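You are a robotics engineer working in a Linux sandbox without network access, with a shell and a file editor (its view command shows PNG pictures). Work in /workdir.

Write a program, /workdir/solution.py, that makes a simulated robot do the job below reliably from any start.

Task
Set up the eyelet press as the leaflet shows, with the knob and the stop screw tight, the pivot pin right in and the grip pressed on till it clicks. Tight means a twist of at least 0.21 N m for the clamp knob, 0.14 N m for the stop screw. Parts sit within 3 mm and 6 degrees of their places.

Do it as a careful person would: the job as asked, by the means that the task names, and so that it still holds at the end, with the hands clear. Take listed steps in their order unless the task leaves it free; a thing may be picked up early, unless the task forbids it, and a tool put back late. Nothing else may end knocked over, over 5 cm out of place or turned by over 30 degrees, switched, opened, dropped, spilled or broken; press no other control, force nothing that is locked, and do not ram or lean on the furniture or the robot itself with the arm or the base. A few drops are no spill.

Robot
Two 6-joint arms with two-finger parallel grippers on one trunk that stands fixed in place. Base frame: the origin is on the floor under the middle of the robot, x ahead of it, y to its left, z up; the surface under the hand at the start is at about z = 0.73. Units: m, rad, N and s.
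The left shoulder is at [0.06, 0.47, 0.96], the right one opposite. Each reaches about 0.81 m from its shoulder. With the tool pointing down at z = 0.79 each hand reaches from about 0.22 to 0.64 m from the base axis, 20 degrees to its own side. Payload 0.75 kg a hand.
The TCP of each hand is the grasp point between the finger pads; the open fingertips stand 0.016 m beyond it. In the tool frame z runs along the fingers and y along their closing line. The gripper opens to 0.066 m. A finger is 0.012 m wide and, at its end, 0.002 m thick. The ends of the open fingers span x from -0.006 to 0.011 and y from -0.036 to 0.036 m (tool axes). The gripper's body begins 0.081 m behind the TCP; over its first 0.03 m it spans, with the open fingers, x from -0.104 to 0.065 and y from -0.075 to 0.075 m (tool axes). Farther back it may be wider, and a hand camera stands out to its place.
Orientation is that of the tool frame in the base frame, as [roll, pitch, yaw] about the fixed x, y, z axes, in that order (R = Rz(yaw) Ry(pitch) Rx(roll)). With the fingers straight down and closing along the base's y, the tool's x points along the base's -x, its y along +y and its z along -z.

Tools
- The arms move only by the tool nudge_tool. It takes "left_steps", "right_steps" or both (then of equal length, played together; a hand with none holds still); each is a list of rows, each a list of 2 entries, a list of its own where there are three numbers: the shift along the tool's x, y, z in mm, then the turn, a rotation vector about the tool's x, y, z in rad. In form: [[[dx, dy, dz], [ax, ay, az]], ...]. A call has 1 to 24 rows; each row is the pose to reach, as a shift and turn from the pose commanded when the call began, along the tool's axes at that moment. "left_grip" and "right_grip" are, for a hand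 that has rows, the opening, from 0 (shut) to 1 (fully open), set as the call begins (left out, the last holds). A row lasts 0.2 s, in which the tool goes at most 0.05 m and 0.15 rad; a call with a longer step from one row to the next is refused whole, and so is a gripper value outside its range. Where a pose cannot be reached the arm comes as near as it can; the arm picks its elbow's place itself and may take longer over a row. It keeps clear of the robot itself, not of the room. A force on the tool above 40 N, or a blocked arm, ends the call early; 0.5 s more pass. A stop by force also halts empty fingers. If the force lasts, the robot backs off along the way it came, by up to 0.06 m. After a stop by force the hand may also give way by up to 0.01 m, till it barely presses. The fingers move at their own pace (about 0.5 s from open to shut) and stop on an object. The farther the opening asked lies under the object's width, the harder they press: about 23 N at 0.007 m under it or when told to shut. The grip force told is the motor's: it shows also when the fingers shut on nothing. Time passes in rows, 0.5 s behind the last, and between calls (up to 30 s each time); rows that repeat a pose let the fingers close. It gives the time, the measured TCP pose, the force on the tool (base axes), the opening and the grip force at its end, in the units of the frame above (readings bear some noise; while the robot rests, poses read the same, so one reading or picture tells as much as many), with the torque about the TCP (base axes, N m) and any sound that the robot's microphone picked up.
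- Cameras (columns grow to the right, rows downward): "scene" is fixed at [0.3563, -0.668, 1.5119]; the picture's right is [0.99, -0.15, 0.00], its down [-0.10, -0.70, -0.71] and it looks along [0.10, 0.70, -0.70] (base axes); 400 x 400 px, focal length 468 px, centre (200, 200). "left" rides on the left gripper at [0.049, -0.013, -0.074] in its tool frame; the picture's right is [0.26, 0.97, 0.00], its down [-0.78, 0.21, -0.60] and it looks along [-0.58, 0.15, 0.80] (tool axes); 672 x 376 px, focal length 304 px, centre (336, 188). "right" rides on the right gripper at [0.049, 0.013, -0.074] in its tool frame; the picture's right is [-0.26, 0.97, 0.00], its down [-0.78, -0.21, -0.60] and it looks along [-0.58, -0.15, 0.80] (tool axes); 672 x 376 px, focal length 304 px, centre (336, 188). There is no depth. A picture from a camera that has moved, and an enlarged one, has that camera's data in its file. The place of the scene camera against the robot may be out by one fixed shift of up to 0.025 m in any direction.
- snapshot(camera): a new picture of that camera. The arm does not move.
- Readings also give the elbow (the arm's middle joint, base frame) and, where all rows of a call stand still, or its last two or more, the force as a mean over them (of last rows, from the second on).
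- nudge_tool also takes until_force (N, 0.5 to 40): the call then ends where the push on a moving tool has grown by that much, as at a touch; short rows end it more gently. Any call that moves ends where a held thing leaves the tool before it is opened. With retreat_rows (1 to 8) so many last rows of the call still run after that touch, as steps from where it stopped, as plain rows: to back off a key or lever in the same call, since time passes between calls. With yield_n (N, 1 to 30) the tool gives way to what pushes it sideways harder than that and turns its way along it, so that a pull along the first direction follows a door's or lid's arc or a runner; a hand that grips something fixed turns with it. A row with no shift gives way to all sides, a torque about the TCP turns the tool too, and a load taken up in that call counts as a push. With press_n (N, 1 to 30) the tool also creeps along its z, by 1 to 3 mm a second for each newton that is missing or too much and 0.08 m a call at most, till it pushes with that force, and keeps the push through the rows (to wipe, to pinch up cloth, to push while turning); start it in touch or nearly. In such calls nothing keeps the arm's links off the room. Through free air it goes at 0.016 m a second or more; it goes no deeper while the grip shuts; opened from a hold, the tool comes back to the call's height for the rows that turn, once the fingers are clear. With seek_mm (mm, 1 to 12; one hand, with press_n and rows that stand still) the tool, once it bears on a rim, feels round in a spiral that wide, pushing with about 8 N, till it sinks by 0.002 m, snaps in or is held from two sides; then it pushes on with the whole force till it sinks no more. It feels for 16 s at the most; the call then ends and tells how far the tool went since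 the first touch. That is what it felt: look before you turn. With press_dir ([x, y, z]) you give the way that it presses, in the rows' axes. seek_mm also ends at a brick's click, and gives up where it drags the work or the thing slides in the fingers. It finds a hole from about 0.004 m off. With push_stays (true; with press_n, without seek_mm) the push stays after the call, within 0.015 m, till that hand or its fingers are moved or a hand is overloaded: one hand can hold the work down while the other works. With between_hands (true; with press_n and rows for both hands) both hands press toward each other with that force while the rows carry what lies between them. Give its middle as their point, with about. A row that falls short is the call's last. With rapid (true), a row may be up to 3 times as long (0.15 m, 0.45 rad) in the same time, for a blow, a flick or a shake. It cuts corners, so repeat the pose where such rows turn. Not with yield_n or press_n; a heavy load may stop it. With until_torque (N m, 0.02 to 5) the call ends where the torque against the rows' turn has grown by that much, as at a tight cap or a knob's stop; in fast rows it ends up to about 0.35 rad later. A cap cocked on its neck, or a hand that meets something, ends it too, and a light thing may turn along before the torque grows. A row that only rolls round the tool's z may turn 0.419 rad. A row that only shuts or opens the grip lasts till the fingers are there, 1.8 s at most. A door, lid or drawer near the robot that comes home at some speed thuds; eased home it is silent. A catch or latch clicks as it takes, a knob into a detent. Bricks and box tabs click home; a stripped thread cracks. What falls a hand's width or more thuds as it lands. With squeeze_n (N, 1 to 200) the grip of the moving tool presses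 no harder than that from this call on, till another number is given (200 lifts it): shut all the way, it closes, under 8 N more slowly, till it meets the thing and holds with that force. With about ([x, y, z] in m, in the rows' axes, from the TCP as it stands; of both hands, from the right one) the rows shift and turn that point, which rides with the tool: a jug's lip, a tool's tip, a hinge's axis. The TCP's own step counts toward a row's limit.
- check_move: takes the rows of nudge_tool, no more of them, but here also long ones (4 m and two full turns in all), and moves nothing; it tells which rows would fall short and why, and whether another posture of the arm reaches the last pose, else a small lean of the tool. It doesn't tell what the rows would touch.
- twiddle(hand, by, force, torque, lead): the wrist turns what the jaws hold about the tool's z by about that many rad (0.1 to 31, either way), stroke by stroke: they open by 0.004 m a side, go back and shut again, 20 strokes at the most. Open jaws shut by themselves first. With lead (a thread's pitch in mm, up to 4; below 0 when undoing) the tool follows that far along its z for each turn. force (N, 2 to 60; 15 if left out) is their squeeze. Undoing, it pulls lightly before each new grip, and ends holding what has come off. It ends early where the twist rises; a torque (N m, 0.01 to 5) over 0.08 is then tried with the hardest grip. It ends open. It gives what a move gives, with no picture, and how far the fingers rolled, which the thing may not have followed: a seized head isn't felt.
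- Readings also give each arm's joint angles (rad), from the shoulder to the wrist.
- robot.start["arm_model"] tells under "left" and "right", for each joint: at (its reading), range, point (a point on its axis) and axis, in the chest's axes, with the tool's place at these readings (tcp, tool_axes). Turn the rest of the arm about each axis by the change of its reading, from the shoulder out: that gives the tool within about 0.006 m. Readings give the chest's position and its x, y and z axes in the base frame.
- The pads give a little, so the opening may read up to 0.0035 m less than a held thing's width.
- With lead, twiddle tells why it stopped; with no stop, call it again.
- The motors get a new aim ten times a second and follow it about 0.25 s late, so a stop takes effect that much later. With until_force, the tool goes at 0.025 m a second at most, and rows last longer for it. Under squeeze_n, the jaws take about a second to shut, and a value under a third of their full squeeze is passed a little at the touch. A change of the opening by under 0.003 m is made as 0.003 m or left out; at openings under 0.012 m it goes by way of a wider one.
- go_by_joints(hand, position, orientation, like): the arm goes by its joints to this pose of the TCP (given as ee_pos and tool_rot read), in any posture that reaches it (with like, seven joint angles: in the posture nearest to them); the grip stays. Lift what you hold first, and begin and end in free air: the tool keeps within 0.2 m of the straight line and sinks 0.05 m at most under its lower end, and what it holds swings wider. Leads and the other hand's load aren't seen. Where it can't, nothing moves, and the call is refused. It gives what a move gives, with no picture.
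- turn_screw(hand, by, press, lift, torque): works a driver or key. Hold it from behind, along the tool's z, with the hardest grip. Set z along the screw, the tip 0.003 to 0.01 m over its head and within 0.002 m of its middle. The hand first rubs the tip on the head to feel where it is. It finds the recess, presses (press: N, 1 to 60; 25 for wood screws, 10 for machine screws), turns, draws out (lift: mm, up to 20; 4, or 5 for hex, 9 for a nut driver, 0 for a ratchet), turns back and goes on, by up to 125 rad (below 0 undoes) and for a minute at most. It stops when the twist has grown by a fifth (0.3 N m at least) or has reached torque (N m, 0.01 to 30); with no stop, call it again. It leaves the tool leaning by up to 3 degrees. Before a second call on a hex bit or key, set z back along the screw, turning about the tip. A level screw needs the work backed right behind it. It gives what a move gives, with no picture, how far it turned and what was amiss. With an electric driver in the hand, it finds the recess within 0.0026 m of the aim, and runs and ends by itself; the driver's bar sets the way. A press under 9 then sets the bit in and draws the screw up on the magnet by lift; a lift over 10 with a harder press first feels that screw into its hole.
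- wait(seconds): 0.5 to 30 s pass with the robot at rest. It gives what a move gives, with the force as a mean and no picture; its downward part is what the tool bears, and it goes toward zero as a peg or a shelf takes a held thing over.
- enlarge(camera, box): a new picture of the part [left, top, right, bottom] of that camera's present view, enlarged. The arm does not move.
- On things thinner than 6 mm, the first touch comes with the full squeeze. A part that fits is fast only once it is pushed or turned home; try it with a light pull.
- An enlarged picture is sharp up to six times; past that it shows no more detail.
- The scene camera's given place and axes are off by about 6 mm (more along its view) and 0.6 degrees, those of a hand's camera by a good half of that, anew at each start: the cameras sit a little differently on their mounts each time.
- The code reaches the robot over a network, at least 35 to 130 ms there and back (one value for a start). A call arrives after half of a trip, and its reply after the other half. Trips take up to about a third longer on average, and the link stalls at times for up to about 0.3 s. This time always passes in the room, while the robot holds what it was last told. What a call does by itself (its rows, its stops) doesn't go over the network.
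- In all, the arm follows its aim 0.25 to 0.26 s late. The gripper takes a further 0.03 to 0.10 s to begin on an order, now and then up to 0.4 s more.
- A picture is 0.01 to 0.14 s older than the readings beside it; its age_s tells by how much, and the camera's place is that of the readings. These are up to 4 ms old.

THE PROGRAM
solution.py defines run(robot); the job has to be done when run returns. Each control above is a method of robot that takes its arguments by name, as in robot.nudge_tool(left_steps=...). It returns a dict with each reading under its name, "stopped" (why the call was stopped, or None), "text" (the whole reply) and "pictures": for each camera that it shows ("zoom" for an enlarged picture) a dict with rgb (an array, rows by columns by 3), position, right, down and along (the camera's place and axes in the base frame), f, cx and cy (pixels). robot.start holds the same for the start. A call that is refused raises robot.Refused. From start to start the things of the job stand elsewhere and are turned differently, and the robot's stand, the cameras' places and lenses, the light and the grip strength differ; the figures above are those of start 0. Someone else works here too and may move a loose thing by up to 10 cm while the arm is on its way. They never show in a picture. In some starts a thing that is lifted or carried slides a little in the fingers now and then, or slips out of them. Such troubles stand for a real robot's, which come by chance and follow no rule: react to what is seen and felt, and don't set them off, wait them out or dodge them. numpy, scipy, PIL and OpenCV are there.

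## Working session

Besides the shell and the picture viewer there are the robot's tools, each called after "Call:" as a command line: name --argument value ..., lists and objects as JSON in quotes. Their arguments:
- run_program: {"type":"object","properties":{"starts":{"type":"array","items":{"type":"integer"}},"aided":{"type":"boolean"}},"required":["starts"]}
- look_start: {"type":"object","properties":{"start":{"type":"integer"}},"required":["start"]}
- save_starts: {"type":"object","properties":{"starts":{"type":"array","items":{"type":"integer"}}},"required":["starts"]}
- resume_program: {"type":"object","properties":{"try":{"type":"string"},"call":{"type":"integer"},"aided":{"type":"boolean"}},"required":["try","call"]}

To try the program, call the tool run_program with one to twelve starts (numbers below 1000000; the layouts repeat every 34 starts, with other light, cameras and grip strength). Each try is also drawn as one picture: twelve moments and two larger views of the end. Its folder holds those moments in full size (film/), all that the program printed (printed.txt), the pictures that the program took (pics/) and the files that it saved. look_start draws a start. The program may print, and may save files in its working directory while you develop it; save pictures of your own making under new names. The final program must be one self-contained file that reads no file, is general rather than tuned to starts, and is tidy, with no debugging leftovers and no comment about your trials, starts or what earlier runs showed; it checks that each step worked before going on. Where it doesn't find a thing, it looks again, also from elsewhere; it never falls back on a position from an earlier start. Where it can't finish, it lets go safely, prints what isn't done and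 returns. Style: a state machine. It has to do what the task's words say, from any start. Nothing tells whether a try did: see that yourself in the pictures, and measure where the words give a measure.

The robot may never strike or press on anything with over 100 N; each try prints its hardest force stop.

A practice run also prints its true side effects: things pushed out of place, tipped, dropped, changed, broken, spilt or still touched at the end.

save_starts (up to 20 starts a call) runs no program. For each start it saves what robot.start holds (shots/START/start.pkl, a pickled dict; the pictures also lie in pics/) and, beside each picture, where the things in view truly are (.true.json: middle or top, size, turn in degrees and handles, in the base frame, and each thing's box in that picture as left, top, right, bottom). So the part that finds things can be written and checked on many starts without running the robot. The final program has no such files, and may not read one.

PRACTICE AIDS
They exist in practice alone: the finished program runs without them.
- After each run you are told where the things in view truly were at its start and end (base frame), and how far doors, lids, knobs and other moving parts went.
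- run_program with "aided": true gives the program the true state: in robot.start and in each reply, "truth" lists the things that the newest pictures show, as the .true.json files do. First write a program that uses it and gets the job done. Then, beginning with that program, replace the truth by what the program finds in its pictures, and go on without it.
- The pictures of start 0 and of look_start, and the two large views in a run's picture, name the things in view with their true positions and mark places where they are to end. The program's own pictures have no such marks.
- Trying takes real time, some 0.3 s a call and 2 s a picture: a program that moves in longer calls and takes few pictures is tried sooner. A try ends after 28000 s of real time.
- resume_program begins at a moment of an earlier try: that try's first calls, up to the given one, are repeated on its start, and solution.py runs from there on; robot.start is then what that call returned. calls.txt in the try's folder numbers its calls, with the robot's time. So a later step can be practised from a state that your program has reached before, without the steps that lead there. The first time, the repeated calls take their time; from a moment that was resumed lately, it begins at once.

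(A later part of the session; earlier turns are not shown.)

Call:
run_program --starts '[68,70,71,72,73,74,76,77,78,79,82,84]' --aided true

```text
start 68: the program ran to its end; ended at 2826 s after 1017 calls; force stops 0; side effects: none; picture: runs/050_start68/film.png
truly, at the start (base frame, m): die shoe middle [0.449, 0.027, 0.735], turned 37.0 degrees; eyelet die middle [0.529, 0.167, 0.742], turned 111.0 degrees; return spring middle [0.346, 0.043, 0.743], turned 83.0 degrees; press ram middle [0.462, 0.241, 0.797], turned -72.0 degrees; press lever middle [0.574, -0.23, 0.762], turned -171.0 degrees; pivot pin middle [0.483, -0.241, 0.755], turned -46.0 degrees; clamp knob middle [0.541, 0.322, 0.744], turned 20.0 degrees; stop screw middle [0.427, 0.302, 0.741], turned 154.0 degrees; lever grip middle [0.558, -0.314, 0.759], turned -46.0 degrees; tooling rack middle [0.411, 0.196, 0.752], turned -72.0 degrees; lever rest middle [0.549, -0.261, 0.742], turned -46.0 degrees
truly, at the end (base frame, m): die shoe middle [0.521, -0.047, 0.749], turned -76.0 degrees; eyelet die middle [0.553, -0.039, 0.756], turned 159.0 degrees; return spring middle [0.553, -0.039, 0.863], turned 131.0 degrees; press ram middle [0.553, -0.039, 0.831], turned 146.0 degrees; press lever middle [0.561, -0.078, 0.894], turned -85.0 degrees; pivot pin middle [0.533, 0.001, 0.894], turned -76.0 degrees; clamp knob middle [0.495, -0.054, 0.755], turned 158.0 degrees; stop screw middle [0.562, -0.076, 0.858], turned -102.0 degrees; lever grip middle [0.582, -0.164, 0.893], turned 16.0 degrees; small parts board middle [0.392, 0.508, 0.741], turned -76.0 degrees; brake ring middle [0.425, 0.49, 0.751], turned -76.0 degrees
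Trouble while fitting the shoe: the shoe is not where it was
Trouble while fitting the die: the die is not in its seat
Trouble while fitting the die: there is no way to handle the die
Trouble while fitting the die: there is no way to handle the die
Trouble while fitting the die: the die is not where it was
Trouble while fitting the die: the die is not where it was
Trouble while fitting the die: the die is not made out in the fingers
Trouble while fitting the die: the die is not made out in the fingers
The press is set up.

start 70: the program ran to its end; ended at 1926 s after 679 calls; force stops 0; side effects: ep stop on the floor; picture: runs/050_start70/film.png
truly, at the start (base frame, m): die shoe middle [0.395, 0.303, 0.735], turned 63.0 degrees; eyelet die middle [0.383, -0.019, 0.742], turned -58.0 degrees; return spring middle [0.363, 0.175, 0.743], turned -22.0 degrees; press ram middle [0.552, 0.246, 0.797], turned -79.0 degrees; press lever middle [0.532, -0.195, 0.762], turned 171.0 degrees; pivot pin middle [0.441, -0.177, 0.755], turned -64.0 degrees; clamp knob middle [0.624, 0.227, 0.744], turned 103.0 degrees; stop screw middle [0.509, 0.218, 0.753], turned -23.0 degrees; lever grip middle [0.49, -0.27, 0.759], turned -65.0 degrees; tooling rack middle [0.496, 0.207, 0.752], turned -79.0 degrees; lever rest middle [0.497, -0.216, 0.742], turned -64.0 degrees
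truly, at the end (base frame, m): die shoe middle [0.553, -0.042, 0.749], turned -79.0 degrees; eyelet die middle [0.585, -0.035, 0.756], turned -119.0 degrees; return spring middle [0.363, 0.175, 0.743], turned -22.0 degrees; press ram middle [0.552, 0.246, 0.797], turned -79.0 degrees; press lever middle [0.532, -0.195, 0.762], turned 171.0 degrees; pivot pin middle [0.441, -0.177, 0.755], turned -64.0 degrees; clamp knob middle [0.526, -0.047, 0.755], turned 101.0 degrees; stop screw middle [0.25, 0.001, 0.017], turned -99.0 degrees; lever grip middle [0.49, -0.27, 0.759], turned -65.0 degrees; rewind button middle [0.425, 0.488, 0.747], turned -79.0 degrees; small parts board middle [0.45, 0.519, 0.741], turned -79.0 degrees; brake ring middle [0.482, 0.5, 0.751], turned -79.0 degrees; lower tape shell middle [0.337, 0.775, 0.74], turned -99.0 degrees
Trouble while fitting the screw: the right arm was stopped: the held thing left the tool
Trouble while fitting the screw: the screw was not found
Trouble while fitting the screw: the screw is not in its seat
Trouble while fitting the screw: the screw was not found
Trouble while fitting the screw: the screw is not in its seat
Trouble while fitting the screw: the screw was not found
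Trouble while fitting the screw: the screw is not in its seat
Trouble while fitting the screw: the screw was not found
Not fitted, or not confirmed: screw, spring, ram, lever, pin, grip

start 71: the program ran to its end; ended at 1815 s after 661 calls; force stops 0; side effects: none; picture: runs/050_start71/film.png
truly, at the start (base frame, m): die shoe middle [0.293, 0.047, 0.735], turned 74.0 degrees; eyelet die middle [0.379, 0.384, 0.742], turned -167.0 degrees; return spring middle [0.451, 0.213, 0.74], turned -2.0 degrees; press ram middle [0.56, 0.315, 0.797], turned -92.0 degrees; press lever middle [0.333, -0.15, 0.762], turned 144.0 degrees; pivot pin middle [0.26, -0.093, 0.755], turned -91.0 degrees; clamp knob middle [0.501, 0.147, 0.744], turned -78.0 degrees; stop screw middle [0.42, 0.174, 0.741], turned 53.0 degrees; lever grip middle [0.262, -0.198, 0.759], turned -91.0 degrees; lever rest middle [0.293, -0.154, 0.742], turned -91.0 degrees; tooling rack middle [0.497, 0.29, 0.752], turned -92.0 degrees
truly, at the end (base frame, m): die shoe middle [0.429, 0.008, 0.749], turned -94.0 degrees; return spring middle [0.461, 0.006, 0.863], turned -72.0 degrees; press ram middle [0.462, 0.006, 0.831], turned 26.0 degrees; press lever middle [0.459, -0.033, 0.894], turned 87.0 degrees; pivot pin middle [0.455, 0.051, 0.894], turned -94.0 degrees; clamp knob middle [0.402, 0.01, 0.755], turned 157.0 degrees; stop screw middle [0.459, -0.031, 0.858], turned 180.0 degrees; lever grip middle [0.454, -0.121, 0.893], turned -2.0 degrees; board cover middle [0.381, -0.569, 0.743], turned -4.0 degrees
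The press is set up.

start 72: the program ran to its end; ended at 1979 s after 750 calls; force stops 0; side effects: none; picture: runs/050_start72/film.png
truly, at the start (base frame, m): die shoe middle [0.389, 0.113, 0.735], turned 68.0 degrees; eyelet die middle [0.439, 0.098, 0.752], turned -125.0 degrees; return spring middle [0.323, 0.257, 0.74], turned 151.0 degrees; press ram middle [0.493, 0.346, 0.797], turned -95.0 degrees; press lever middle [0.483, -0.192, 0.762], turned 136.0 degrees; pivot pin middle [0.42, -0.126, 0.755], turned -99.0 degrees; clamp knob middle [0.532, 0.163, 0.744], turned 72.0 degrees; stop screw middle [0.369, 0.244, 0.738], turned -5.0 degrees; lever grip middle [0.406, -0.23, 0.759], turned -100.0 degrees; lever rest middle [0.443, -0.19, 0.742], turned -99.0 degrees; tooling rack middle [0.428, 0.323, 0.752], turned -95.0 degrees
truly, at the end (base frame, m): die shoe middle [0.48, 0.029, 0.749], turned -97.0 degrees; eyelet die middle [0.513, 0.025, 0.756], turned -98.0 degrees; press ram middle [0.513, 0.025, 0.831], turned -153.0 degrees; press lever middle [0.507, -0.014, 0.894], turned 80.0 degrees; pivot pin middle [0.509, 0.07, 0.894], turned -98.0 degrees; clamp knob middle [0.453, 0.033, 0.755], turned 92.0 degrees; stop screw middle [0.507, -0.012, 0.858], turned 89.0 degrees; lever grip middle [0.494, -0.101, 0.893], turned -5.0 degrees; board cover middle [0.39, -0.543, 0.743], turned -8.0 degrees
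The press is set up.

start 73: the program ran to its end; ended at 2658 s after 1326 calls; force stops 2, the hardest at 40 N; side effects: none; picture: runs/050_start73/film.png
truly, at the start (base frame, m): die shoe middle [0.321, 0.023, 0.735], turned 86.0 degrees; eyelet die middle [0.242, 0.147, 0.742], turned 111.0 degrees; return spring middle [0.531, 0.28, 0.743], turned 86.0 degrees; press ram middle [0.379, 0.294, 0.797], turned -56.0 degrees; press lever middle [0.517, -0.09, 0.762], turned -153.0 degrees; pivot pin middle [0.433, -0.129, 0.755], turned -28.0 degrees; clamp knob middle [0.444, 0.174, 0.744], turned 97.0 degrees; stop screw middle [0.311, 0.239, 0.753], turned -109.0 degrees; lever grip middle [0.527, -0.175, 0.759], turned -28.0 degrees; tooling rack middle [0.344, 0.236, 0.752], turned -56.0 degrees; lever rest middle [0.502, -0.128, 0.742], turned -28.0 degrees
truly, at the end (base frame, m): die shoe middle [0.509, 0.007, 0.749], turned 123.0 degrees; eyelet die middle [0.369, 0.001, 0.74], turned -66.0 degrees; return spring middle [0.531, 0.28, 0.743], turned 86.0 degrees; press ram middle [0.379, 0.294, 0.797], turned -56.0 degrees; press lever middle [0.32, 0.09, 0.738], turned 31.0 degrees; pivot pin middle [0.435, -0.129, 0.755], turned -29.0 degrees; clamp knob middle [0.444, 0.174, 0.744], turned 97.0 degrees; stop screw middle [0.311, 0.239, 0.753], turned -109.0 degrees; lever grip middle [0.529, -0.176, 0.759], turned -52.0 degrees; spring drum middle [0.213, 0.528, 0.746], turned -57.0 degrees; sewing tape leaflet middle [0.325, 0.77, 0.863], turned -57.0 degrees; brake ring middle [0.242, 0.484, 0.751], turned -57.0 degrees; small parts board middle [0.205, 0.489, 0.741], turned -57.0 degrees
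Trouble while fitting the shoe: there is no way to handle the shoe
Trouble while fitting the shoe: the shoe lies otherwise than was thought
Trouble while fitting the die: the die has shifted in the fingers
Trouble while fitting the die: the die does not go in
Trouble while fitting the die: the die has shifted in the fingers
Trouble while fitting the die: the die does not go in
Trouble while fitting the die: the die does not go in
Trouble while fitting the die: the die has shifted in the fingers
Trouble while fitting the die: the die has shifted in the fingers
Trouble while fitting the die: the die does not go in
Trouble while fitting the die: the die has shifted in the fingers
Trouble while fitting the die: the die has shifted in the fingers
Trouble while fitting the die: the die has shifted in the fingers
Not fitted, or not confirmed: die, knob, screw, spring, ram, lever, pin, grip

start 74: the program ran to its end; ended at 2244 s after 807 calls; force stops 0; side effects: none; picture: runs/050_start74/film.png
truly, at the start (base frame, m): die shoe middle [0.403, -0.024, 0.735], turned 147.0 degrees; eyelet die middle [0.435, -0.024, 0.742], turned -4.0 degrees; return spring middle [0.39, 0.187, 0.755], turned -123.0 degrees; press ram middle [0.479, 0.264, 0.797], turned -82.0 degrees; press lever middle [0.578, -0.32, 0.762], turned 125.0 degrees; pivot pin middle [0.528, -0.242, 0.755], turned -110.0 degrees; clamp knob middle [0.632, 0.183, 0.744], turned -84.0 degrees; stop screw middle [0.579, 0.05, 0.741], turned 91.0 degrees; lever grip middle [0.495, -0.342, 0.759], turned -111.0 degrees; tooling rack middle [0.422, 0.229, 0.752], turned -82.0 degrees; lever rest middle [0.539, -0.31, 0.742], turned -110.0 degrees
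truly, at the end (base frame, m): die shoe middle [0.485, -0.075, 0.749], turned -94.0 degrees; eyelet die middle [0.517, -0.077, 0.756], turned 60.0 degrees; press ram middle [0.518, -0.077, 0.831], turned -25.0 degrees; press lever middle [0.515, -0.117, 0.894], turned 88.0 degrees; pivot pin middle [0.512, -0.033, 0.894], turned -94.0 degrees; clamp knob middle [0.458, -0.073, 0.755], turned 143.0 degrees; stop screw middle [0.515, -0.115, 0.858], turned -95.0 degrees; lever grip middle [0.51, -0.205, 0.892], turned -1.0 degrees; board cover middle [0.433, -0.653, 0.743], turned -4.0 degrees
Trouble while fitting the die: the die lies otherwise than was thought
Trouble while fitting the lever: the lever lies otherwise than was thought
The press is set up.

start 76: the program ran to its end; ended at 2401 s after 865 calls; force stops 0; side effects: none; picture: runs/050_start76/film.png
truly, at the start (base frame, m): die shoe middle [0.341, -0.14, 0.735], turned 31.0 degrees; eyelet die middle [0.367, 0.142, 0.742], turned -7.0 degrees; return spring middle [0.271, 0.296, 0.743], turned -27.0 degrees; press ram middle [0.492, 0.338, 0.797], turned -90.0 degrees; press lever middle [0.62, -0.186, 0.762], turned 150.0 degrees; pivot pin middle [0.542, -0.138, 0.755], turned -85.0 degrees; clamp knob middle [0.466, 0.166, 0.744], turned 113.0 degrees; stop screw middle [0.417, 0.395, 0.746], turned 93.0 degrees; lever grip middle [0.555, -0.242, 0.759], turned -85.0 degrees; tooling rack middle [0.43, 0.31, 0.752], turned -90.0 degrees
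truly, at the end (base frame, m): die shoe middle [0.456, 0.017, 0.749], turned -84.0 degrees; eyelet die middle [0.489, 0.021, 0.756], turned -80.0 degrees; return spring middle [0.489, 0.021, 0.863], turned -45.0 degrees; press ram middle [0.489, 0.021, 0.831], turned -127.0 degrees; press lever middle [0.493, -0.018, 0.894], turned 97.0 degrees; pivot pin middle [0.474, 0.063, 0.894], turned -83.0 degrees; clamp knob middle [0.429, 0.014, 0.755], turned 172.0 degrees; stop screw middle [0.493, -0.017, 0.858], turned 123.0 degrees; lever grip middle [0.504, -0.106, 0.893], turned 10.0 degrees; brake ring middle [0.424, 0.562, 0.751], turned -83.0 degrees; small parts board middle [0.393, 0.584, 0.741], turned -83.0 degrees; board cover middle [0.515, -0.56, 0.743], turned 7.0 degrees; lower tape shell middle [0.299, 0.848, 0.74], turned -103.0 degrees
Trouble while fitting the shoe: the shoe is not where it was
Trouble while fitting the shoe: the shoe lies otherwise than was thought
Trouble while fitting the lever: the lever has shifted in the fingers
The press is set up.

start 77: the program ran to its end; ended at 2440 s after 900 calls; force stops 0; side effects: none; picture: runs/050_start77/film.png
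truly, at the start (base frame, m): die shoe middle [0.238, 0.01, 0.735], turned 156.0 degrees; eyelet die middle [0.466, 0.291, 0.742], turned -6.0 degrees; return spring middle [0.336, -0.07, 0.757], turned -78.0 degrees; press ram middle [0.345, 0.283, 0.797], turned -76.0 degrees; press lever middle [0.431, -0.247, 0.762], turned 149.0 degrees; pivot pin middle [0.353, -0.197, 0.755], turned -86.0 degrees; clamp knob middle [0.356, 0.179, 0.744], turned -144.0 degrees; stop screw middle [0.333, 0.086, 0.741], turned -108.0 degrees; lever grip middle [0.364, -0.301, 0.759], turned -86.0 degrees; tooling rack middle [0.291, 0.241, 0.752], turned -76.0 degrees; lever rest middle [0.391, -0.254, 0.742], turned -86.0 degrees; eyelet press leaflet middle [0.669, 0.016, 0.863], turned -90.0 degrees
truly, at the end (base frame, m): die shoe middle [0.355, -0.063, 0.749], turned -88.0 degrees; eyelet die middle [0.388, -0.062, 0.756], turned -12.0 degrees; return spring middle [0.388, -0.062, 0.863], turned -7.0 degrees; press ram middle [0.388, -0.062, 0.831], turned 151.0 degrees; press lever middle [0.389, -0.101, 0.894], turned 81.0 degrees; pivot pin middle [0.378, -0.018, 0.894], turned -91.0 degrees; clamp knob middle [0.328, -0.064, 0.755], turned 143.0 degrees; stop screw middle [0.389, -0.1, 0.858], turned 154.0 degrees; lever grip middle [0.39, -0.19, 0.893], turned 5.0 degrees; rewind button middle [0.32, 0.481, 0.747], turned -89.0 degrees; spring drum middle [0.377, 0.536, 0.746], turned -89.0 degrees; small parts board middle [0.349, 0.507, 0.741], turned -89.0 degrees; brake ring middle [0.378, 0.483, 0.751], turned -89.0 degrees; board cover middle [0.358, -0.643, 0.743], turned 1.0 degrees; sewing tape leaflet middle [0.599, 0.683, 0.863], turned -89.0 degrees
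The press is set up.

start 78: the program ran to its end; ended at 2200 s after 780 calls; force stops 0; side effects: none; picture: runs/050_start78/film.png
truly, at the start (base frame, m): die shoe middle [0.314, 0.106, 0.735], turned 19.0 degrees; eyelet die middle [0.217, 0.474, 0.742], turned 158.0 degrees; return spring middle [0.383, 0.087, 0.74], turned -170.0 degrees; press ram middle [0.248, 0.441, 0.797], turned -64.0 degrees; press lever middle [0.433, -0.032, 0.762], turned -164.0 degrees; pivot pin middle [0.343, -0.054, 0.755], turned -39.0 degrees; clamp knob middle [0.424, 0.315, 0.744], turned 55.0 degrees; stop screw middle [0.333, 0.271, 0.741], turned -144.0 degrees; lever grip middle [0.427, -0.117, 0.759], turned -39.0 degrees; lever rest middle [0.411, -0.066, 0.742], turned -39.0 degrees; tooling rack middle [0.204, 0.389, 0.752], turned -64.0 degrees
truly, at the end (base frame, m): die shoe middle [0.403, 0.154, 0.749], turned -58.0 degrees; eyelet die middle [0.431, 0.171, 0.756], turned 93.0 degrees; return spring middle [0.431, 0.172, 0.863], turned -26.0 degrees; press ram middle [0.431, 0.172, 0.831], turned -154.0 degrees; press lever middle [0.453, 0.138, 0.894], turned -48.0 degrees; pivot pin middle [0.4, 0.203, 0.894], turned -57.0 degrees; clamp knob middle [0.381, 0.139, 0.755], turned -77.0 degrees; stop screw middle [0.452, 0.14, 0.858], turned -135.0 degrees; lever grip middle [0.501, 0.064, 0.893], turned 33.0 degrees; small parts board middle [0.1, 0.636, 0.741], turned -57.0 degrees; tooling rack middle [0.204, 0.389, 0.752], turned -64.0 degrees; sewing tape leaflet middle [0.22, 0.917, 0.863], turned -57.0 degrees
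Trouble while fitting the knob: the knob is not where it was
The press is set up.

start 79: the program ran to its end; ended at 2011 s after 737 calls; force stops 0; side effects: none; picture: runs/050_start79/film.png
truly, at the start (base frame, m): die shoe middle [0.54, 0.193, 0.735], turned -179.0 degrees; eyelet die middle [0.374, 0.316, 0.754], turned 103.0 degrees; return spring middle [0.245, 0.222, 0.743], turned -47.0 degrees; press ram middle [0.345, 0.386, 0.797], turned -73.0 degrees; press lever middle [0.454, -0.065, 0.762], turned 149.0 degrees; pivot pin middle [0.378, -0.014, 0.755], turned -86.0 degrees; clamp knob middle [0.533, 0.328, 0.744], turned -93.0 degrees; stop screw middle [0.393, 0.234, 0.741], turned -29.0 degrees; lever grip middle [0.388, -0.119, 0.759], turned -87.0 degrees; tooling rack middle [0.293, 0.342, 0.752], turned -73.0 degrees; lever rest middle [0.415, -0.072, 0.742], turned -86.0 degrees
truly, at the end (base frame, m): die shoe middle [0.416, 0.091, 0.749], turned -80.0 degrees; eyelet die middle [0.449, 0.097, 0.756], turned -43.0 degrees; return spring middle [0.448, 0.097, 0.863], turned 48.0 degrees; press ram middle [0.449, 0.097, 0.831], turned -128.0 degrees; press lever middle [0.455, 0.058, 0.894], turned 99.0 degrees; pivot pin middle [0.432, 0.139, 0.894], turned -80.0 degrees; clamp knob middle [0.389, 0.087, 0.755], turned -167.0 degrees; stop screw middle [0.455, 0.06, 0.858], turned -167.0 degrees; lever grip middle [0.47, -0.029, 0.892], turned 13.0 degrees; brake ring middle [0.36, 0.635, 0.751], turned -80.0 degrees; small parts board middle [0.328, 0.655, 0.741], turned -80.0 degrees; spring drum middle [0.351, 0.687, 0.746], turned -80.0 degrees; tooling rack middle [0.293, 0.341, 0.752], turned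 -73.0 degrees; board cover middle [0.501, -0.482, 0.743], turned 10.0 degrees
Trouble while fitting the spring: the spring is not where it was
The press is set up.

start 82: the program ran to its end; ended at 2350 s after 817 calls; force stops 0; side effects: none; picture: runs/050_start82/film.png
truly, at the start (base frame, m): die shoe middle [0.557, 0.176, 0.735], turned -2.0 degrees; eyelet die middle [0.269, 0.252, 0.754], turned 91.0 degrees; return spring middle [0.512, 0.153, 0.743], turned -41.0 degrees; press ram middle [0.403, 0.318, 0.797], turned -60.0 degrees; press lever middle [0.368, -0.252, 0.762], turned 130.0 degrees; pivot pin middle [0.311, -0.18, 0.755], turned -105.0 degrees; clamp knob middle [0.452, 0.097, 0.744], turned 5.0 degrees; stop screw middle [0.393, 0.134, 0.741], turned 58.0 degrees; lever grip middle [0.288, -0.282, 0.759], turned -105.0 degrees; tooling rack middle [0.363, 0.263, 0.752], turned -60.0 degrees; lever rest middle [0.328, -0.246, 0.742], turned -105.0 degrees
truly, at the end (base frame, m): die shoe middle [0.407, -0.047, 0.749], turned -86.0 degrees; eyelet die middle [0.44, -0.045, 0.756], turned -146.0 degrees; return spring middle [0.44, -0.044, 0.863], turned -54.0 degrees; press ram middle [0.44, -0.044, 0.831], turned -66.0 degrees; press lever middle [0.443, -0.083, 0.894], turned 92.0 degrees; pivot pin middle [0.428, -0.001, 0.894], turned -86.0 degrees; clamp knob middle [0.38, -0.048, 0.755], turned 138.0 degrees; stop screw middle [0.442, -0.082, 0.858], turned 179.0 degrees; lever grip middle [0.449, -0.172, 0.893], turned 6.0 degrees; spring drum middle [0.404, 0.553, 0.746], turned -86.0 degrees; small parts board middle [0.378, 0.523, 0.741], turned -86.0 degrees; brake ring middle [0.407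, 0.5, 0.751], turned -86.0 degrees; board cover middle [0.432, -0.626, 0.743], turned 4.0 degrees; lower tape shell middle [0.299, 0.792, 0.74], turned -106.0 degrees
The press is set up.

start 84: the program ran to its end; ended at 2073 s after 744 calls; force stops 0; side effects: none; picture: runs/050_start84/film.png
truly, at the start (base frame, m): die shoe middle [0.262, 0.138, 0.735], turned -110.0 degrees; eyelet die middle [0.489, 0.12, 0.742], turned 151.0 degrees; return spring middle [0.279, 0.376, 0.74], turned 98.0 degrees; press ram middle [0.449, 0.462, 0.797], turned -81.0 degrees; press lever middle [0.509, -0.101, 0.762], turned 160.0 degrees; pivot pin middle [0.424, -0.067, 0.755], turned -75.0 degrees; clamp knob middle [0.484, 0.314, 0.744], turned 178.0 degrees; stop screw middle [0.366, 0.413, 0.753], turned -170.0 degrees; lever grip middle [0.454, -0.167, 0.759], turned -75.0 degrees; tooling rack middle [0.392, 0.424, 0.752], turned -81.0 degrees; lever rest middle [0.472, -0.116, 0.742], turned -75.0 degrees
truly, at the end (base frame, m): die shoe middle [0.371, 0.103, 0.749], turned -84.0 degrees; eyelet die middle [0.404, 0.106, 0.756], turned -67.0 degrees; return spring middle [0.404, 0.106, 0.863], turned 159.0 degrees; press ram middle [0.405, 0.107, 0.831], turned -149.0 degrees; press lever middle [0.408, 0.067, 0.894], turned 92.0 degrees; pivot pin middle [0.39, 0.149, 0.894], turned -84.0 degrees; clamp knob middle [0.344, 0.1, 0.755], turned -175.0 degrees; stop screw middle [0.408, 0.069, 0.858], turned -150.0 degrees; lever grip middle [0.417, -0.021, 0.892], turned 8.0 degrees; board cover middle [0.422, -0.475, 0.743], turned 6.0 degrees; tooling rack middle [0.392, 0.424, 0.752], turned -80.0 degrees
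The press is set up.
```

```bash
cd /workdir; cat ov.sh rg.sh; W=130 bash ov.sh 050 73 | head -70
```

```text
for d in runs/$1_start${2:-*}; do echo "== $d"; grep -E "TROUBLE|TEXT|Trace|Error|VERDICT|END|DUMP|STOPPED" $d/log.txt | grep -v "torque grew" | cut -c1-${W:-170} | sed 's/  */ /g; s/\[ /[/g' | awk '{k=$0; sub(/^\[[0-9]+\] /,"",k); if(k==p){n++} else {if(n>0)print "   (x" n+1 ")"; n=0; print}; p=k} END{if(n>0)print "   (x" n+1 ")"}'; done
# rg.sh run start from to : log lines between call numbers
awk -v a=$3 -v b=$4 '{n=substr($1,2)+0; if(n>=a&&n<=b)print}' runs/$1_start$2/log.txt | sed "s/  */ /g; s/\[ /[/g; s/ \]/]/g; s/{'foot_top_z': //" | grep -vE "${X:-record| press | near |STATE}" | grep -E "${G:-.}" | cut -c1-${W:-150}
== runs/050_start73
[77] DUMP sur real 156 robot 86
[101] TROUBLE there is no way to handle the shoe 
[131] TROUBLE the shoe lies otherwise than was thought 
[154] STOPPED nudge_tool stopped in row 12 (right hand): the force on the tool passed its limit at 40 N (the readings are from aft
[166] STOPPED nudge_tool stopped in row 3 (right hand): the force on the tool passed its limit at 40 N (the readings are from afte
[312] TROUBLE the die has shifted in the fingers 
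[428] TROUBLE the die does not go in 
[514] TROUBLE the die has shifted in the fingers 
[635] TROUBLE the die does not go in 
   (x2)
[858] TROUBLE the die has shifted in the fingers 
   (x2)
[1068] TROUBLE the die does not go in 
[1140] TROUBLE the die has shifted in the fingers 
   (x3)
[1326] VERDICT shoe [0 2 0] die [-154 73 -16] knob [63 178 -11] screw [-74 342 -105] spring [134 220 -120] ram [13 314 -3
[1326] END t 2583.5 {'shoe': 3.0, 'die': 14.25}
[1326] DUMP end real 2334 robot 2026
```

```bash
cd /workdir && cat src/k_work.py
```

```text
# ------------------------------------------------------------------ handling

LIFT = EZ * 0.035
# The lever stays in its place only once the pin is in, so the two hands fit them together.
MATES = {"lever": "pin", "pin": "lever"}
# The least twist that counts as tight, the threads' pitch, and how far above its seat a thread catches.
TWISTS, PITCH, THREAD = {"knob": 0.21, "screw": 0.14}, 0.001, 0.0061
# The tilts in which a part may be put down on the bench.
LAID = {"shoe": (0,), "die": (0, 62), "knob": (90, 180), "screw": (90, 180), "spring": (0, 90), "ram": (86,), "lever": (90,),
        "pin": (85, 180), "grip": (90,)}


class Handler(Cell):
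    """Takes parts up and puts them down."""

    def __init__(self, robot):
        super().__init__(robot)
        self.placed, self.trodden, self.last_seen, self.booked = set(), np.zeros((0, 2)), {}, {}
        self.brush, self.pickups = collections.Counter(), {}

    def holder(self, name):
        return next((hand for hand, (held, _) in self.held.items() if held == name), None)

    def frame(self, name):
        """The press's pose as it is implied by what a part goes into."""
        host, press = SEATS[name].host, self.calibration.press
        if host not in self.placed:
            return press
        return matched(host, self.things[host], press @ SEATS[host].T) @ inv(SEATS[host].T)

    def ground(self):
        """The edges of the stretch of bench on which things have been seen to stand."""
        corners = [apply(T, np.vstack(SHAPES[n].pieces)[::3])[:, :2] for n, T in self.things.items() if n in RESTS]
        corners += [self.trodden, apply(self.calibration.press, [(-0.2, -0.12, 0), (-0.2, 0.25, 0), (0.05, 0, 0)])[:, :2]]
        hull = ConvexHull(np.vstack(corners))
        self.trodden = hull.points[hull.vertices]
        return hull.equations

    def stations(self, name, count, goal, drop):
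        """Places where a part may be put down: at so many clear spots for each hand, and as many for both."""
        edges, shape = self.ground(), SHAPES[name]
        taken = self.obstacles([name])
        if name != "shoe" and "shoe" not in self.placed:
            taken.append((SHAPES["shoe"], shifted(SEATS["shoe"].before(self.calibration.press, 0.08), -EZ * 0.014)))

        def room(P):
            inside = -(P[:, :2] @ edges[:, :2].T + edges[:, 2]).max(1)
            return np.min([s.distance(apply(inv(T), P)) for s, T in taken] + [3 * inside + 0.06], axis=0)

        cells = np.array([(x, y, BENCH_Z + 0.005) for x in np.arange(0.28, 0.62, 0.01) for y in np.arange(-0.4, 0.45, 0.01)])
        tight = np.maximum(0.07 + shape.radius - room(cells), 0) ** 2 * 40 + np.maximum(0.33 - cells[:, 0], 0)
        tight += 2 * np.maximum(-0.15 - apply(inv(self.calibration.press), cells)[:, 0], 0)
        reach = [np.abs(np.linalg.norm((cells - SHOULDER[hand])[:, :2], axis=1) - 0.42) for hand in HANDS]
        turns = [rot(EZ * yaw * DEG) @ rot(EY * tilt * DEG) for tilt in LAID[name] + (100,) * (name == "die" and count > 1)
                 for yaw in range(0, 360, 30 if tilt % 180 or name == "shoe" else 360)]
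        places = []
        for far in (reach + [np.maximum(*reach)]) * count:
            spot = cells[(tight + far).argmin()]
            tight += 10 * (np.linalg.norm(cells - spot, axis=1) < 0.055)
            for R in turns:
                if room(apply(laid(name, R, spot), shape.P[::len(shape.P) // 60])).min() > 0.008:
                    places.append(Place(shifted(laid(name, R, spot), EZ * drop), [LIFT], goal=goal))
                    for roll in (-1, 1) * (name == "lever" and not goal):
                        places.append(Place(laid(name, R @ rot(EZ * roll * 90 * DEG), spot), [LIFT]))
                        tipped = shifted(laid(name, R @ rot(EZ * roll * 52 * DEG), spot), EZ * 0.005)
                        places.append(Place(tipped, [LIFT], slant=0.8, settles=places[-1]))
        return places

    def spaces(self, name, *without):
        """The free space of each hand that is at liberty to handle a part."""
        rival = self.steadying and self.body(self.steadying)
        return {hand: Space(hand, self.obstacles((name,) + without), OPEN, None, rival, self.brush[name])
                for hand in HANDS if self.held.get(hand, [name])[0] == name}

    def way_back(self, name):
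        """The shift that takes a part out of its seat, or None if it is not in there."""
        seat, frame = SEATS[name], self.frame(name)
        way, d = frame[:3, :3] @ seat.way, gap(matched(name, self.things[name], frame @ seat.T), frame @ seat.T)[0]
        return way * (d @ way - seat.entry) if -0.004 < d @ way < seat.rim and norm(np.cross(d, way)) < 0.004 else None

    def resting_place(self, name):
        """Where a part lies. It leaves its seat the way it came, and near the press it is lifted no higher than need be."""
        T = self.things[name]
        if self.way_back(name) is not None:
            return Place(T, [self.way_back(name)], slant=0.75)
        cramped = SHAPES["press"].distance(apply(inv(self.calibration.press), [middle(name, T)]))[0] < 0.03
        lift = EZ * 0.05 if name == "ram" else EZ * (0.022 if name == "knob" else 0.013) if cramped else LIFT
        return Place(T, [lift], slant=0.75, rolls=np.array([0, -8, 8, -15, 15] if name == "lever" else [0]) * DEG)

    def plan(self, name, aside=False, without=(), drop=0.0):
        """Stances that bring a part to its seat, or only out of the way; more places on the bench are tried as need be."""
        frame, seat = self.frame(name), SEATS[name]
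        hand = self.holder(name)
        held = hand and (hand, Hold(squared(name, self.held[hand][1]), self.arms[hand].width + 0.001, planned=False))
        spaces = self.spaces(name, *without)
        out, chain = frame[:3, :3] @ seat.way * (seat.release - seat.entry), []
        for count in (0, 1, 4):
            places = [] if held else [self.resting_place(name)]
            places += self.stations(name, count, aside, drop)
            if not aside:
                places.append(Place(seat.offered(frame, seat.release), [out] + [out + EZ * 0.02] * (name == "shoe"), seat.hands,
                                    slant=2, seated=True, rival=self.booked.get(MATES.get(name)), turn=8 * DEG * (name == "screw")))
            if any(place.goal for place in places):
                cost, chain = cheapest_chain(name, places, spaces, held)
                if cost < (18, 36)[count > 0] - 8 * bool(held):
                    break
        if chain and name in MATES and not aside:
            last = chain[-1]
            self.booked[name] = body_balls(last.hand, last.q, last.opening)
        return chain

    def plan_past_others(self, name):
        """A part and its stances: this one, or first a loose one that lies on it, in its way in or in the hands' way."""
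        seat, frame = SEATS[name], self.frame(name)
        loose = [other for other in SEATS if other in self.things and other != name and other not in self.placed]
        swept = [(seat.before(frame, d), 0.004) for d in np.linspace(0, seat.entry, 4)]
        if name in self.things:
            swept += [(shifted(self.things[name], EZ * rise), 0.0015) for rise in (0.005, 0.015)]

        def clearance(other):
            P = apply(self.things[other], SHAPES[other].P[::9])
            return min(SHAPES[name].distance(apply(inv(T), P)).min() - margin for T, margin in swept)

        loose.sort(key=clearance)
        for other in itertools.takewhile(lambda other: clearance(other) < 0, loose):
            if chain := self.plan(other, aside=True):
                return other, chain
        own = self.plan(name)
        if not own or max(stance.cost for stance in own) > 12:
            near = [other for other in loose if clearance(other) < 0.09]
            for other in near:
                easier = self.plan(name, without=[other] if own else near)
                if easier and (not own or max(stance.cost for stance in easier) < 8) and (chain := self.plan(other, aside=True)):
                    return other, chain
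        return name, own

    def make_room(self, name):
        """Lets the fingers brush what is near a part; a part that lies close to the assumed backdrop shows that it is farther off."""
        self.brush[name] = min(self.brush[name] + 0.0015, 0.006)
        zone = self.things["backdrop"]
        if name in self.things and SHAPES["backdrop"].distance(apply(inv(zone), [middle(name, self.things[name])]))[0] < 0.05:
            self.things["backdrop"] = zone @ pose(None, (0.025, 0, -0.012))

    def aimed(self, name, stance):
        """The tool's pose for a stance, by the latest sight of the part, which has to agree with the plan."""
        T = matched(name, spun(self.things[name], stance.roll), stance.T @ stance.hold.G) @ inv(stance.hold.G)
        if norm(gap(T, stance.T)[0]) > 0.006 or norm(gap(T, stance.T)[1]) > 10 * DEG:
            raise Trouble("the " + name + " lies otherwise than was thought")
        return T

    def forget(self, name):
        self.last_seen[name] = self.things.pop(name)
        self.certainty.pop(name, None)

    def refresh(self, hand, name):
        """Looks closely at a resting part. If it is gone it is forgotten, and so is a board that has gone with it."""
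        if self.sharpen(hand, name):
            return
        for board in [board for board in BOARDS if board in self.things]:
            under = [(SHAPES[board], self.things[board])]
            load = [part for part in SEATS if part in self.things and floor_under(middle(part, self.things[part]), under) > BENCH_Z]
            if name in load and not self.sharpen(hand, board):
                for thing in set(load + [board]) - {name}:
                    self.forget(thing)
        self.forget(name)
        raise Trouble("the " + name + " is not where it was")

    def view_afresh(self, hand, name):
        if name == "lever" or not self.in_sight(hand, name):
            self.visit(hand, middle(name, self.things[name]), 0.17 + SHAPES[name].radius, without=[name])
        self.refresh(hand, name)

    def seize(self, name, stance):
        """Comes to a part in two stages, looking at each, and grips it; gives the tool's pose."""
        hand, arm, T = stance.hand, self.arms[stance.hand], stance.T
        self.park(OTHER[hand])
        self.withdraw(hand)
        arm.opening = OPEN
        if name == "lever":
            self.view_afresh(hand, name)
            self.aimed(name, stance)
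        self.travel(hand, inverse(hand, shifted(T, stance.back * 0.06)))
        self.way_out[hand] = (T, stance.back * 0.06, stance.opening)
        for distance in (0.024, 0):
            if self.in_sight(hand, name):
                self.refresh(hand, name)
            T = self.aimed(name, stance)
            arm.opening = stance.opening
            arm.line(shifted(T, stance.back * (distance + 0.002)))
        arm.settle(T, PINCH, (0.0015, 0.0015, 0.001))
        note("at part", (inv(T) @ arm.tool())[:3, 3] / MM)
        before = inv(arm.tool()) @ spun(self.things[name], stance.roll)
        arm.grip(0)
        note("gripped", name, arm.width / MM, arm.reply[hand + "_finger_force"])
        if abs(arm.width - stance.hold.width) > 0.005:
            raise Trouble("the fingers missed the " + name)
        self.held[hand] = (name, shifted(before, EY * (middle(name, stance.hold.G) - middle(name, before))[1]))
        self.pickups[name] = Stance(hand, stance.hold, T, Place(self.things.pop(name), stance.place.exits))
        self.pickups[name].opening, self.pickups[name].back = stance.opening, stance.back
        del self.way_out[hand]
        return T

    def take(self, name, stance):
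        """Lifts a part; if it has to be taken again, another hold will be preferred."""
        stance.hold.cost += 1.5
        T = self.seize(name, stance)
        self.way_out[stance.hand] = (T, stance.place.exits[0], stance.opening)
        self.withdraw(stance.hand)
        self.check_held(stance.hand)

    def check_grip(self, hand):
        """Makes sure, by an arm's last readings, that neither hand has lost its part."""
        for holder, (name, _) in self.held.items():
            if self.arms[hand].reply[holder + "_grip_width"] < EMPTY:
                raise Trouble("the " + name + " has slipped out")

    def check_held(self, hand, view=None):
        """Makes sure that a part is still in the fingers, and measures how it sits there."""
        self.check_grip(hand)
        if not self.inspect(hand, view):
            raise Trouble("the " + self.held[hand][0] + " is not made out in the fingers")

    def let_go(self, stance):
        """Opens the fingers and draws the hand away."""
        arm = self.arms[stance.hand]
        self.park(OTHER[stance.hand])
        name, G = self.held.pop(stance.hand)
        self.things[name] = arm.tool() @ G
        self.certainty.pop(name, None)
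        self.way_out[stance.hand] = (arm.tool(), stance.back * 0.06, stance.opening)
        self.withdraw(stance.hand)

    def carried(self, hand, P, like):
        """The tool's pose, near like, that gives the held part the pose P."""
        name, G = self.held[hand]
        return matched(name, P, like @ G) @ inv(G)

    def put(self, stance):
        """Lays the held part on the bench."""
        hand, arm, P = stance.hand, self.arms[stance.hand], stance.T @ stance.hold.G
        name = self.held[hand][0]
        self.park(OTHER[hand])
        self.travel(hand, inverse(hand, shifted(stance.T, stance.place.exits[-1])))
        self.check_grip(hand)
        self.inspect(hand)
        T = self.carried(hand, P, stance.T)
        self.way_out[hand] = (T, LIFT, stance.opening)
        arm.line(shifted(T, EZ * 0.004))
        arm.line(shifted(T, -EZ * 0.0005), pace=0.003, free=False)
        self.let_go(stance)
        self.things[name] = matched(name, stance.place.settles.P, self.things[name])
        self.view_afresh(hand, name)
```

```bash
cd /workdir && X="record| press | near " W=170 bash rg.sh 050 73 75 200 | head -120
```

```text
[75] try shoe 0.753 216 1 False False False [322.94 22.98 736.29] 1.39
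[77] try shoe 0.862 397 0.986 False False False [322.45 22.12 735.23] 0.149
[77] STATE choosing shoe
[77] STATE fetching shoe
[77] DUMP sur real 156 robot 86
[77] PLAN lever r c5.3+1.4 t25 | r c1.8+1.4 t20
[86] at part [-0.57 0.98 -0.62]
[87] MOVED lever by [1.38 0.3 1.] tilt 90 90 since 86
[87] gripped lever 11.9 33.4
[89] inspect lever 0.872 218 [-0.71 -0.02 -1.73] [-0.26 -0.53 -0.72] 11.9
[89] STATE choosing shoe
[89] STATE unloading shoe
[94] inspect lever 0.772 221 [0.14 -0.25 0.52] [-0.03 -0.56 -0.08] 11.9
[98] MOVED lever by [-0.79 -3.06 -4.] tilt 88 90 since 97
[101] STATE choosing shoe
[101] STATE fetching shoe
[101] PLAN shoe 
[101] TROUBLE there is no way to handle the shoe 
[101] STATE recovering shoe
[101] STATE choosing shoe
[101] STATE fetching shoe
[101] PLAN shoe l c2.1+1.2 t10 | l c1.9+1.2 t10 | r c1.9+1.4 t30 | r c3.5+1.4 t30
[111] at part [-0.75 0.26 -0.31]
[112] gripped shoe 29.6 32.8
[114] inspect shoe 0.874 333 [0.52 0.09 -1.39] [-0.09 -0.12 0.02] 29.6
[114] STATE choosing shoe
[114] STATE fetching shoe
[114] PLAN shoe l c2.6+0.0 t10 | r c1.9+1.4 t30 | r c3.5+1.4 t30
[118] inspect shoe 0.824 332 [0.06 0.03 0.26] [-0.23 -0.11 0.04] 29.6
[124] STATE choosing shoe
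[124] STATE fetching shoe
[124] PLAN shoe r c1.8+1.4 t30 | r c3.5+1.4 t30
[130] MOVED shoe by [-44.93 20.77 0.] tilt 0 0 since 129
[131] try shoe 0.586 285 0.993 False False False [324.82 0.18 733.54] -1.42
[131] TROUBLE the shoe lies otherwise than was thought 
[131] STATE recovering shoe
[132] STATE choosing shoe
[132] STATE fetching shoe
[132] PLAN shoe r c3.2+1.3 t20 | r c4.8+1.3 t20
[139] at part [0.62 -0.24 -0.58]
[140] gripped shoe 29.6 33.1
[142] inspect shoe 0.712 338 [-2.11 0.49 1.15] [-0.9 0.52 0.32] 29.6
[142] STATE choosing shoe
[142] STATE fetching shoe
[142] PLAN shoe r c7.9+0.0 t20
[142] STATE inserting shoe
[148] inspect shoe 0.669 337 [-0.03 0.13 -0.01] [0.14 -0.23 -0.05] 29.6
[150] inspect shoe 0.662 282 [2.58 -0.31 -0.78] [0.24 -0.86 -0.07] 29.6
[150] drift [-0.06 -0.12 0.08] off [-0. -0.5 2.31]
[154] STOPPED nudge_tool stopped in row 12 (right hand): the force on the tool passed its limit at 40 N (the readings are from after the stop); the commanded pose is now 
[156] step 48.9 0 57.1 [-0. 0.65 -2.58]
[158] inspect shoe 0.659 276 [1.2 -0.02 -1.86] [0.34 -2.93 -0.08] 29.6
[158] drift [-0.1 -0.02 -0.11] off [-0. 1.22 0.94]
[162] drift [-2.58 0.4 0.87] off [0. 0.78 -0.05]
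[165] step 48.9 0 56.5 [-0. 0.25 -2.99]
[166] STOPPED nudge_tool stopped in row 3 (right hand): the force on the tool passed its limit at 40 N (the readings are from after the stop); the commanded pose is now t
[168] step 48.9 4 55.8 [-0. 0.85 -3.39]
[170] inspect shoe 0.678 279 [0.29 0.01 -1.53] [-0.13 -3.03 0.06] 29.6
[170] drift [-0.18 -0.01 -0.24] off [-0. 2.44 1.03]
[172] drift [-2.44 0.4 0.68] off [-0. 2.04 0.11]
[175] MOVED pin by [1.68 -1.09 0.] tilt 90 90 since 174
[175] MOVED grip by [1.14 -1.93 0.] tilt 89 89 since 174
[175] MOVED rest by [1.68 -1.09 0.] tilt 0 0 since 174
[175] step 48.9 0 48.9 [-0. 0.27 0.42]
[176] step 40.4 0 40.3 [-0. 0.12 0.03]
[177] step 31.9 0 32.3 [-0. 0.16 0.14]
[178] step 23.5 0 23.3 [-0. -0.14 -0.33]
[179] step 15 0 15.1 [-0. -0.31 -0.05]
[180] step 6.48 0 6.02 [-0. -0.24 -0.2]
[181] step -2 0 -0.172 [0. -0.35 -0.37]
[181] STATE releasing shoe
[182] step 0 3 -0.321 [0. 0.23 -0.65]
[187] STATE choosing shoe
[187] STATE checking shoe
[190] seated shoe 0.68 659 [1.01 0.42 -0.72] [-0.02 0.08 0.] 0.857
[190] TRUE shoe [-33.99 1.31 18.63] yaw 123.0 tilt 0 
[190] STATE choosing shoe
[190] STATE fetching die
[190] PLAN die l c0.6+1.1 t30 | l c1.2+1.1 t32 | r c0.4+2.1 t2 | r c11.7+2.1 t60
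[199] at part [0.34 -0.18 0.22]
[200] gripped die 20.3 33
```

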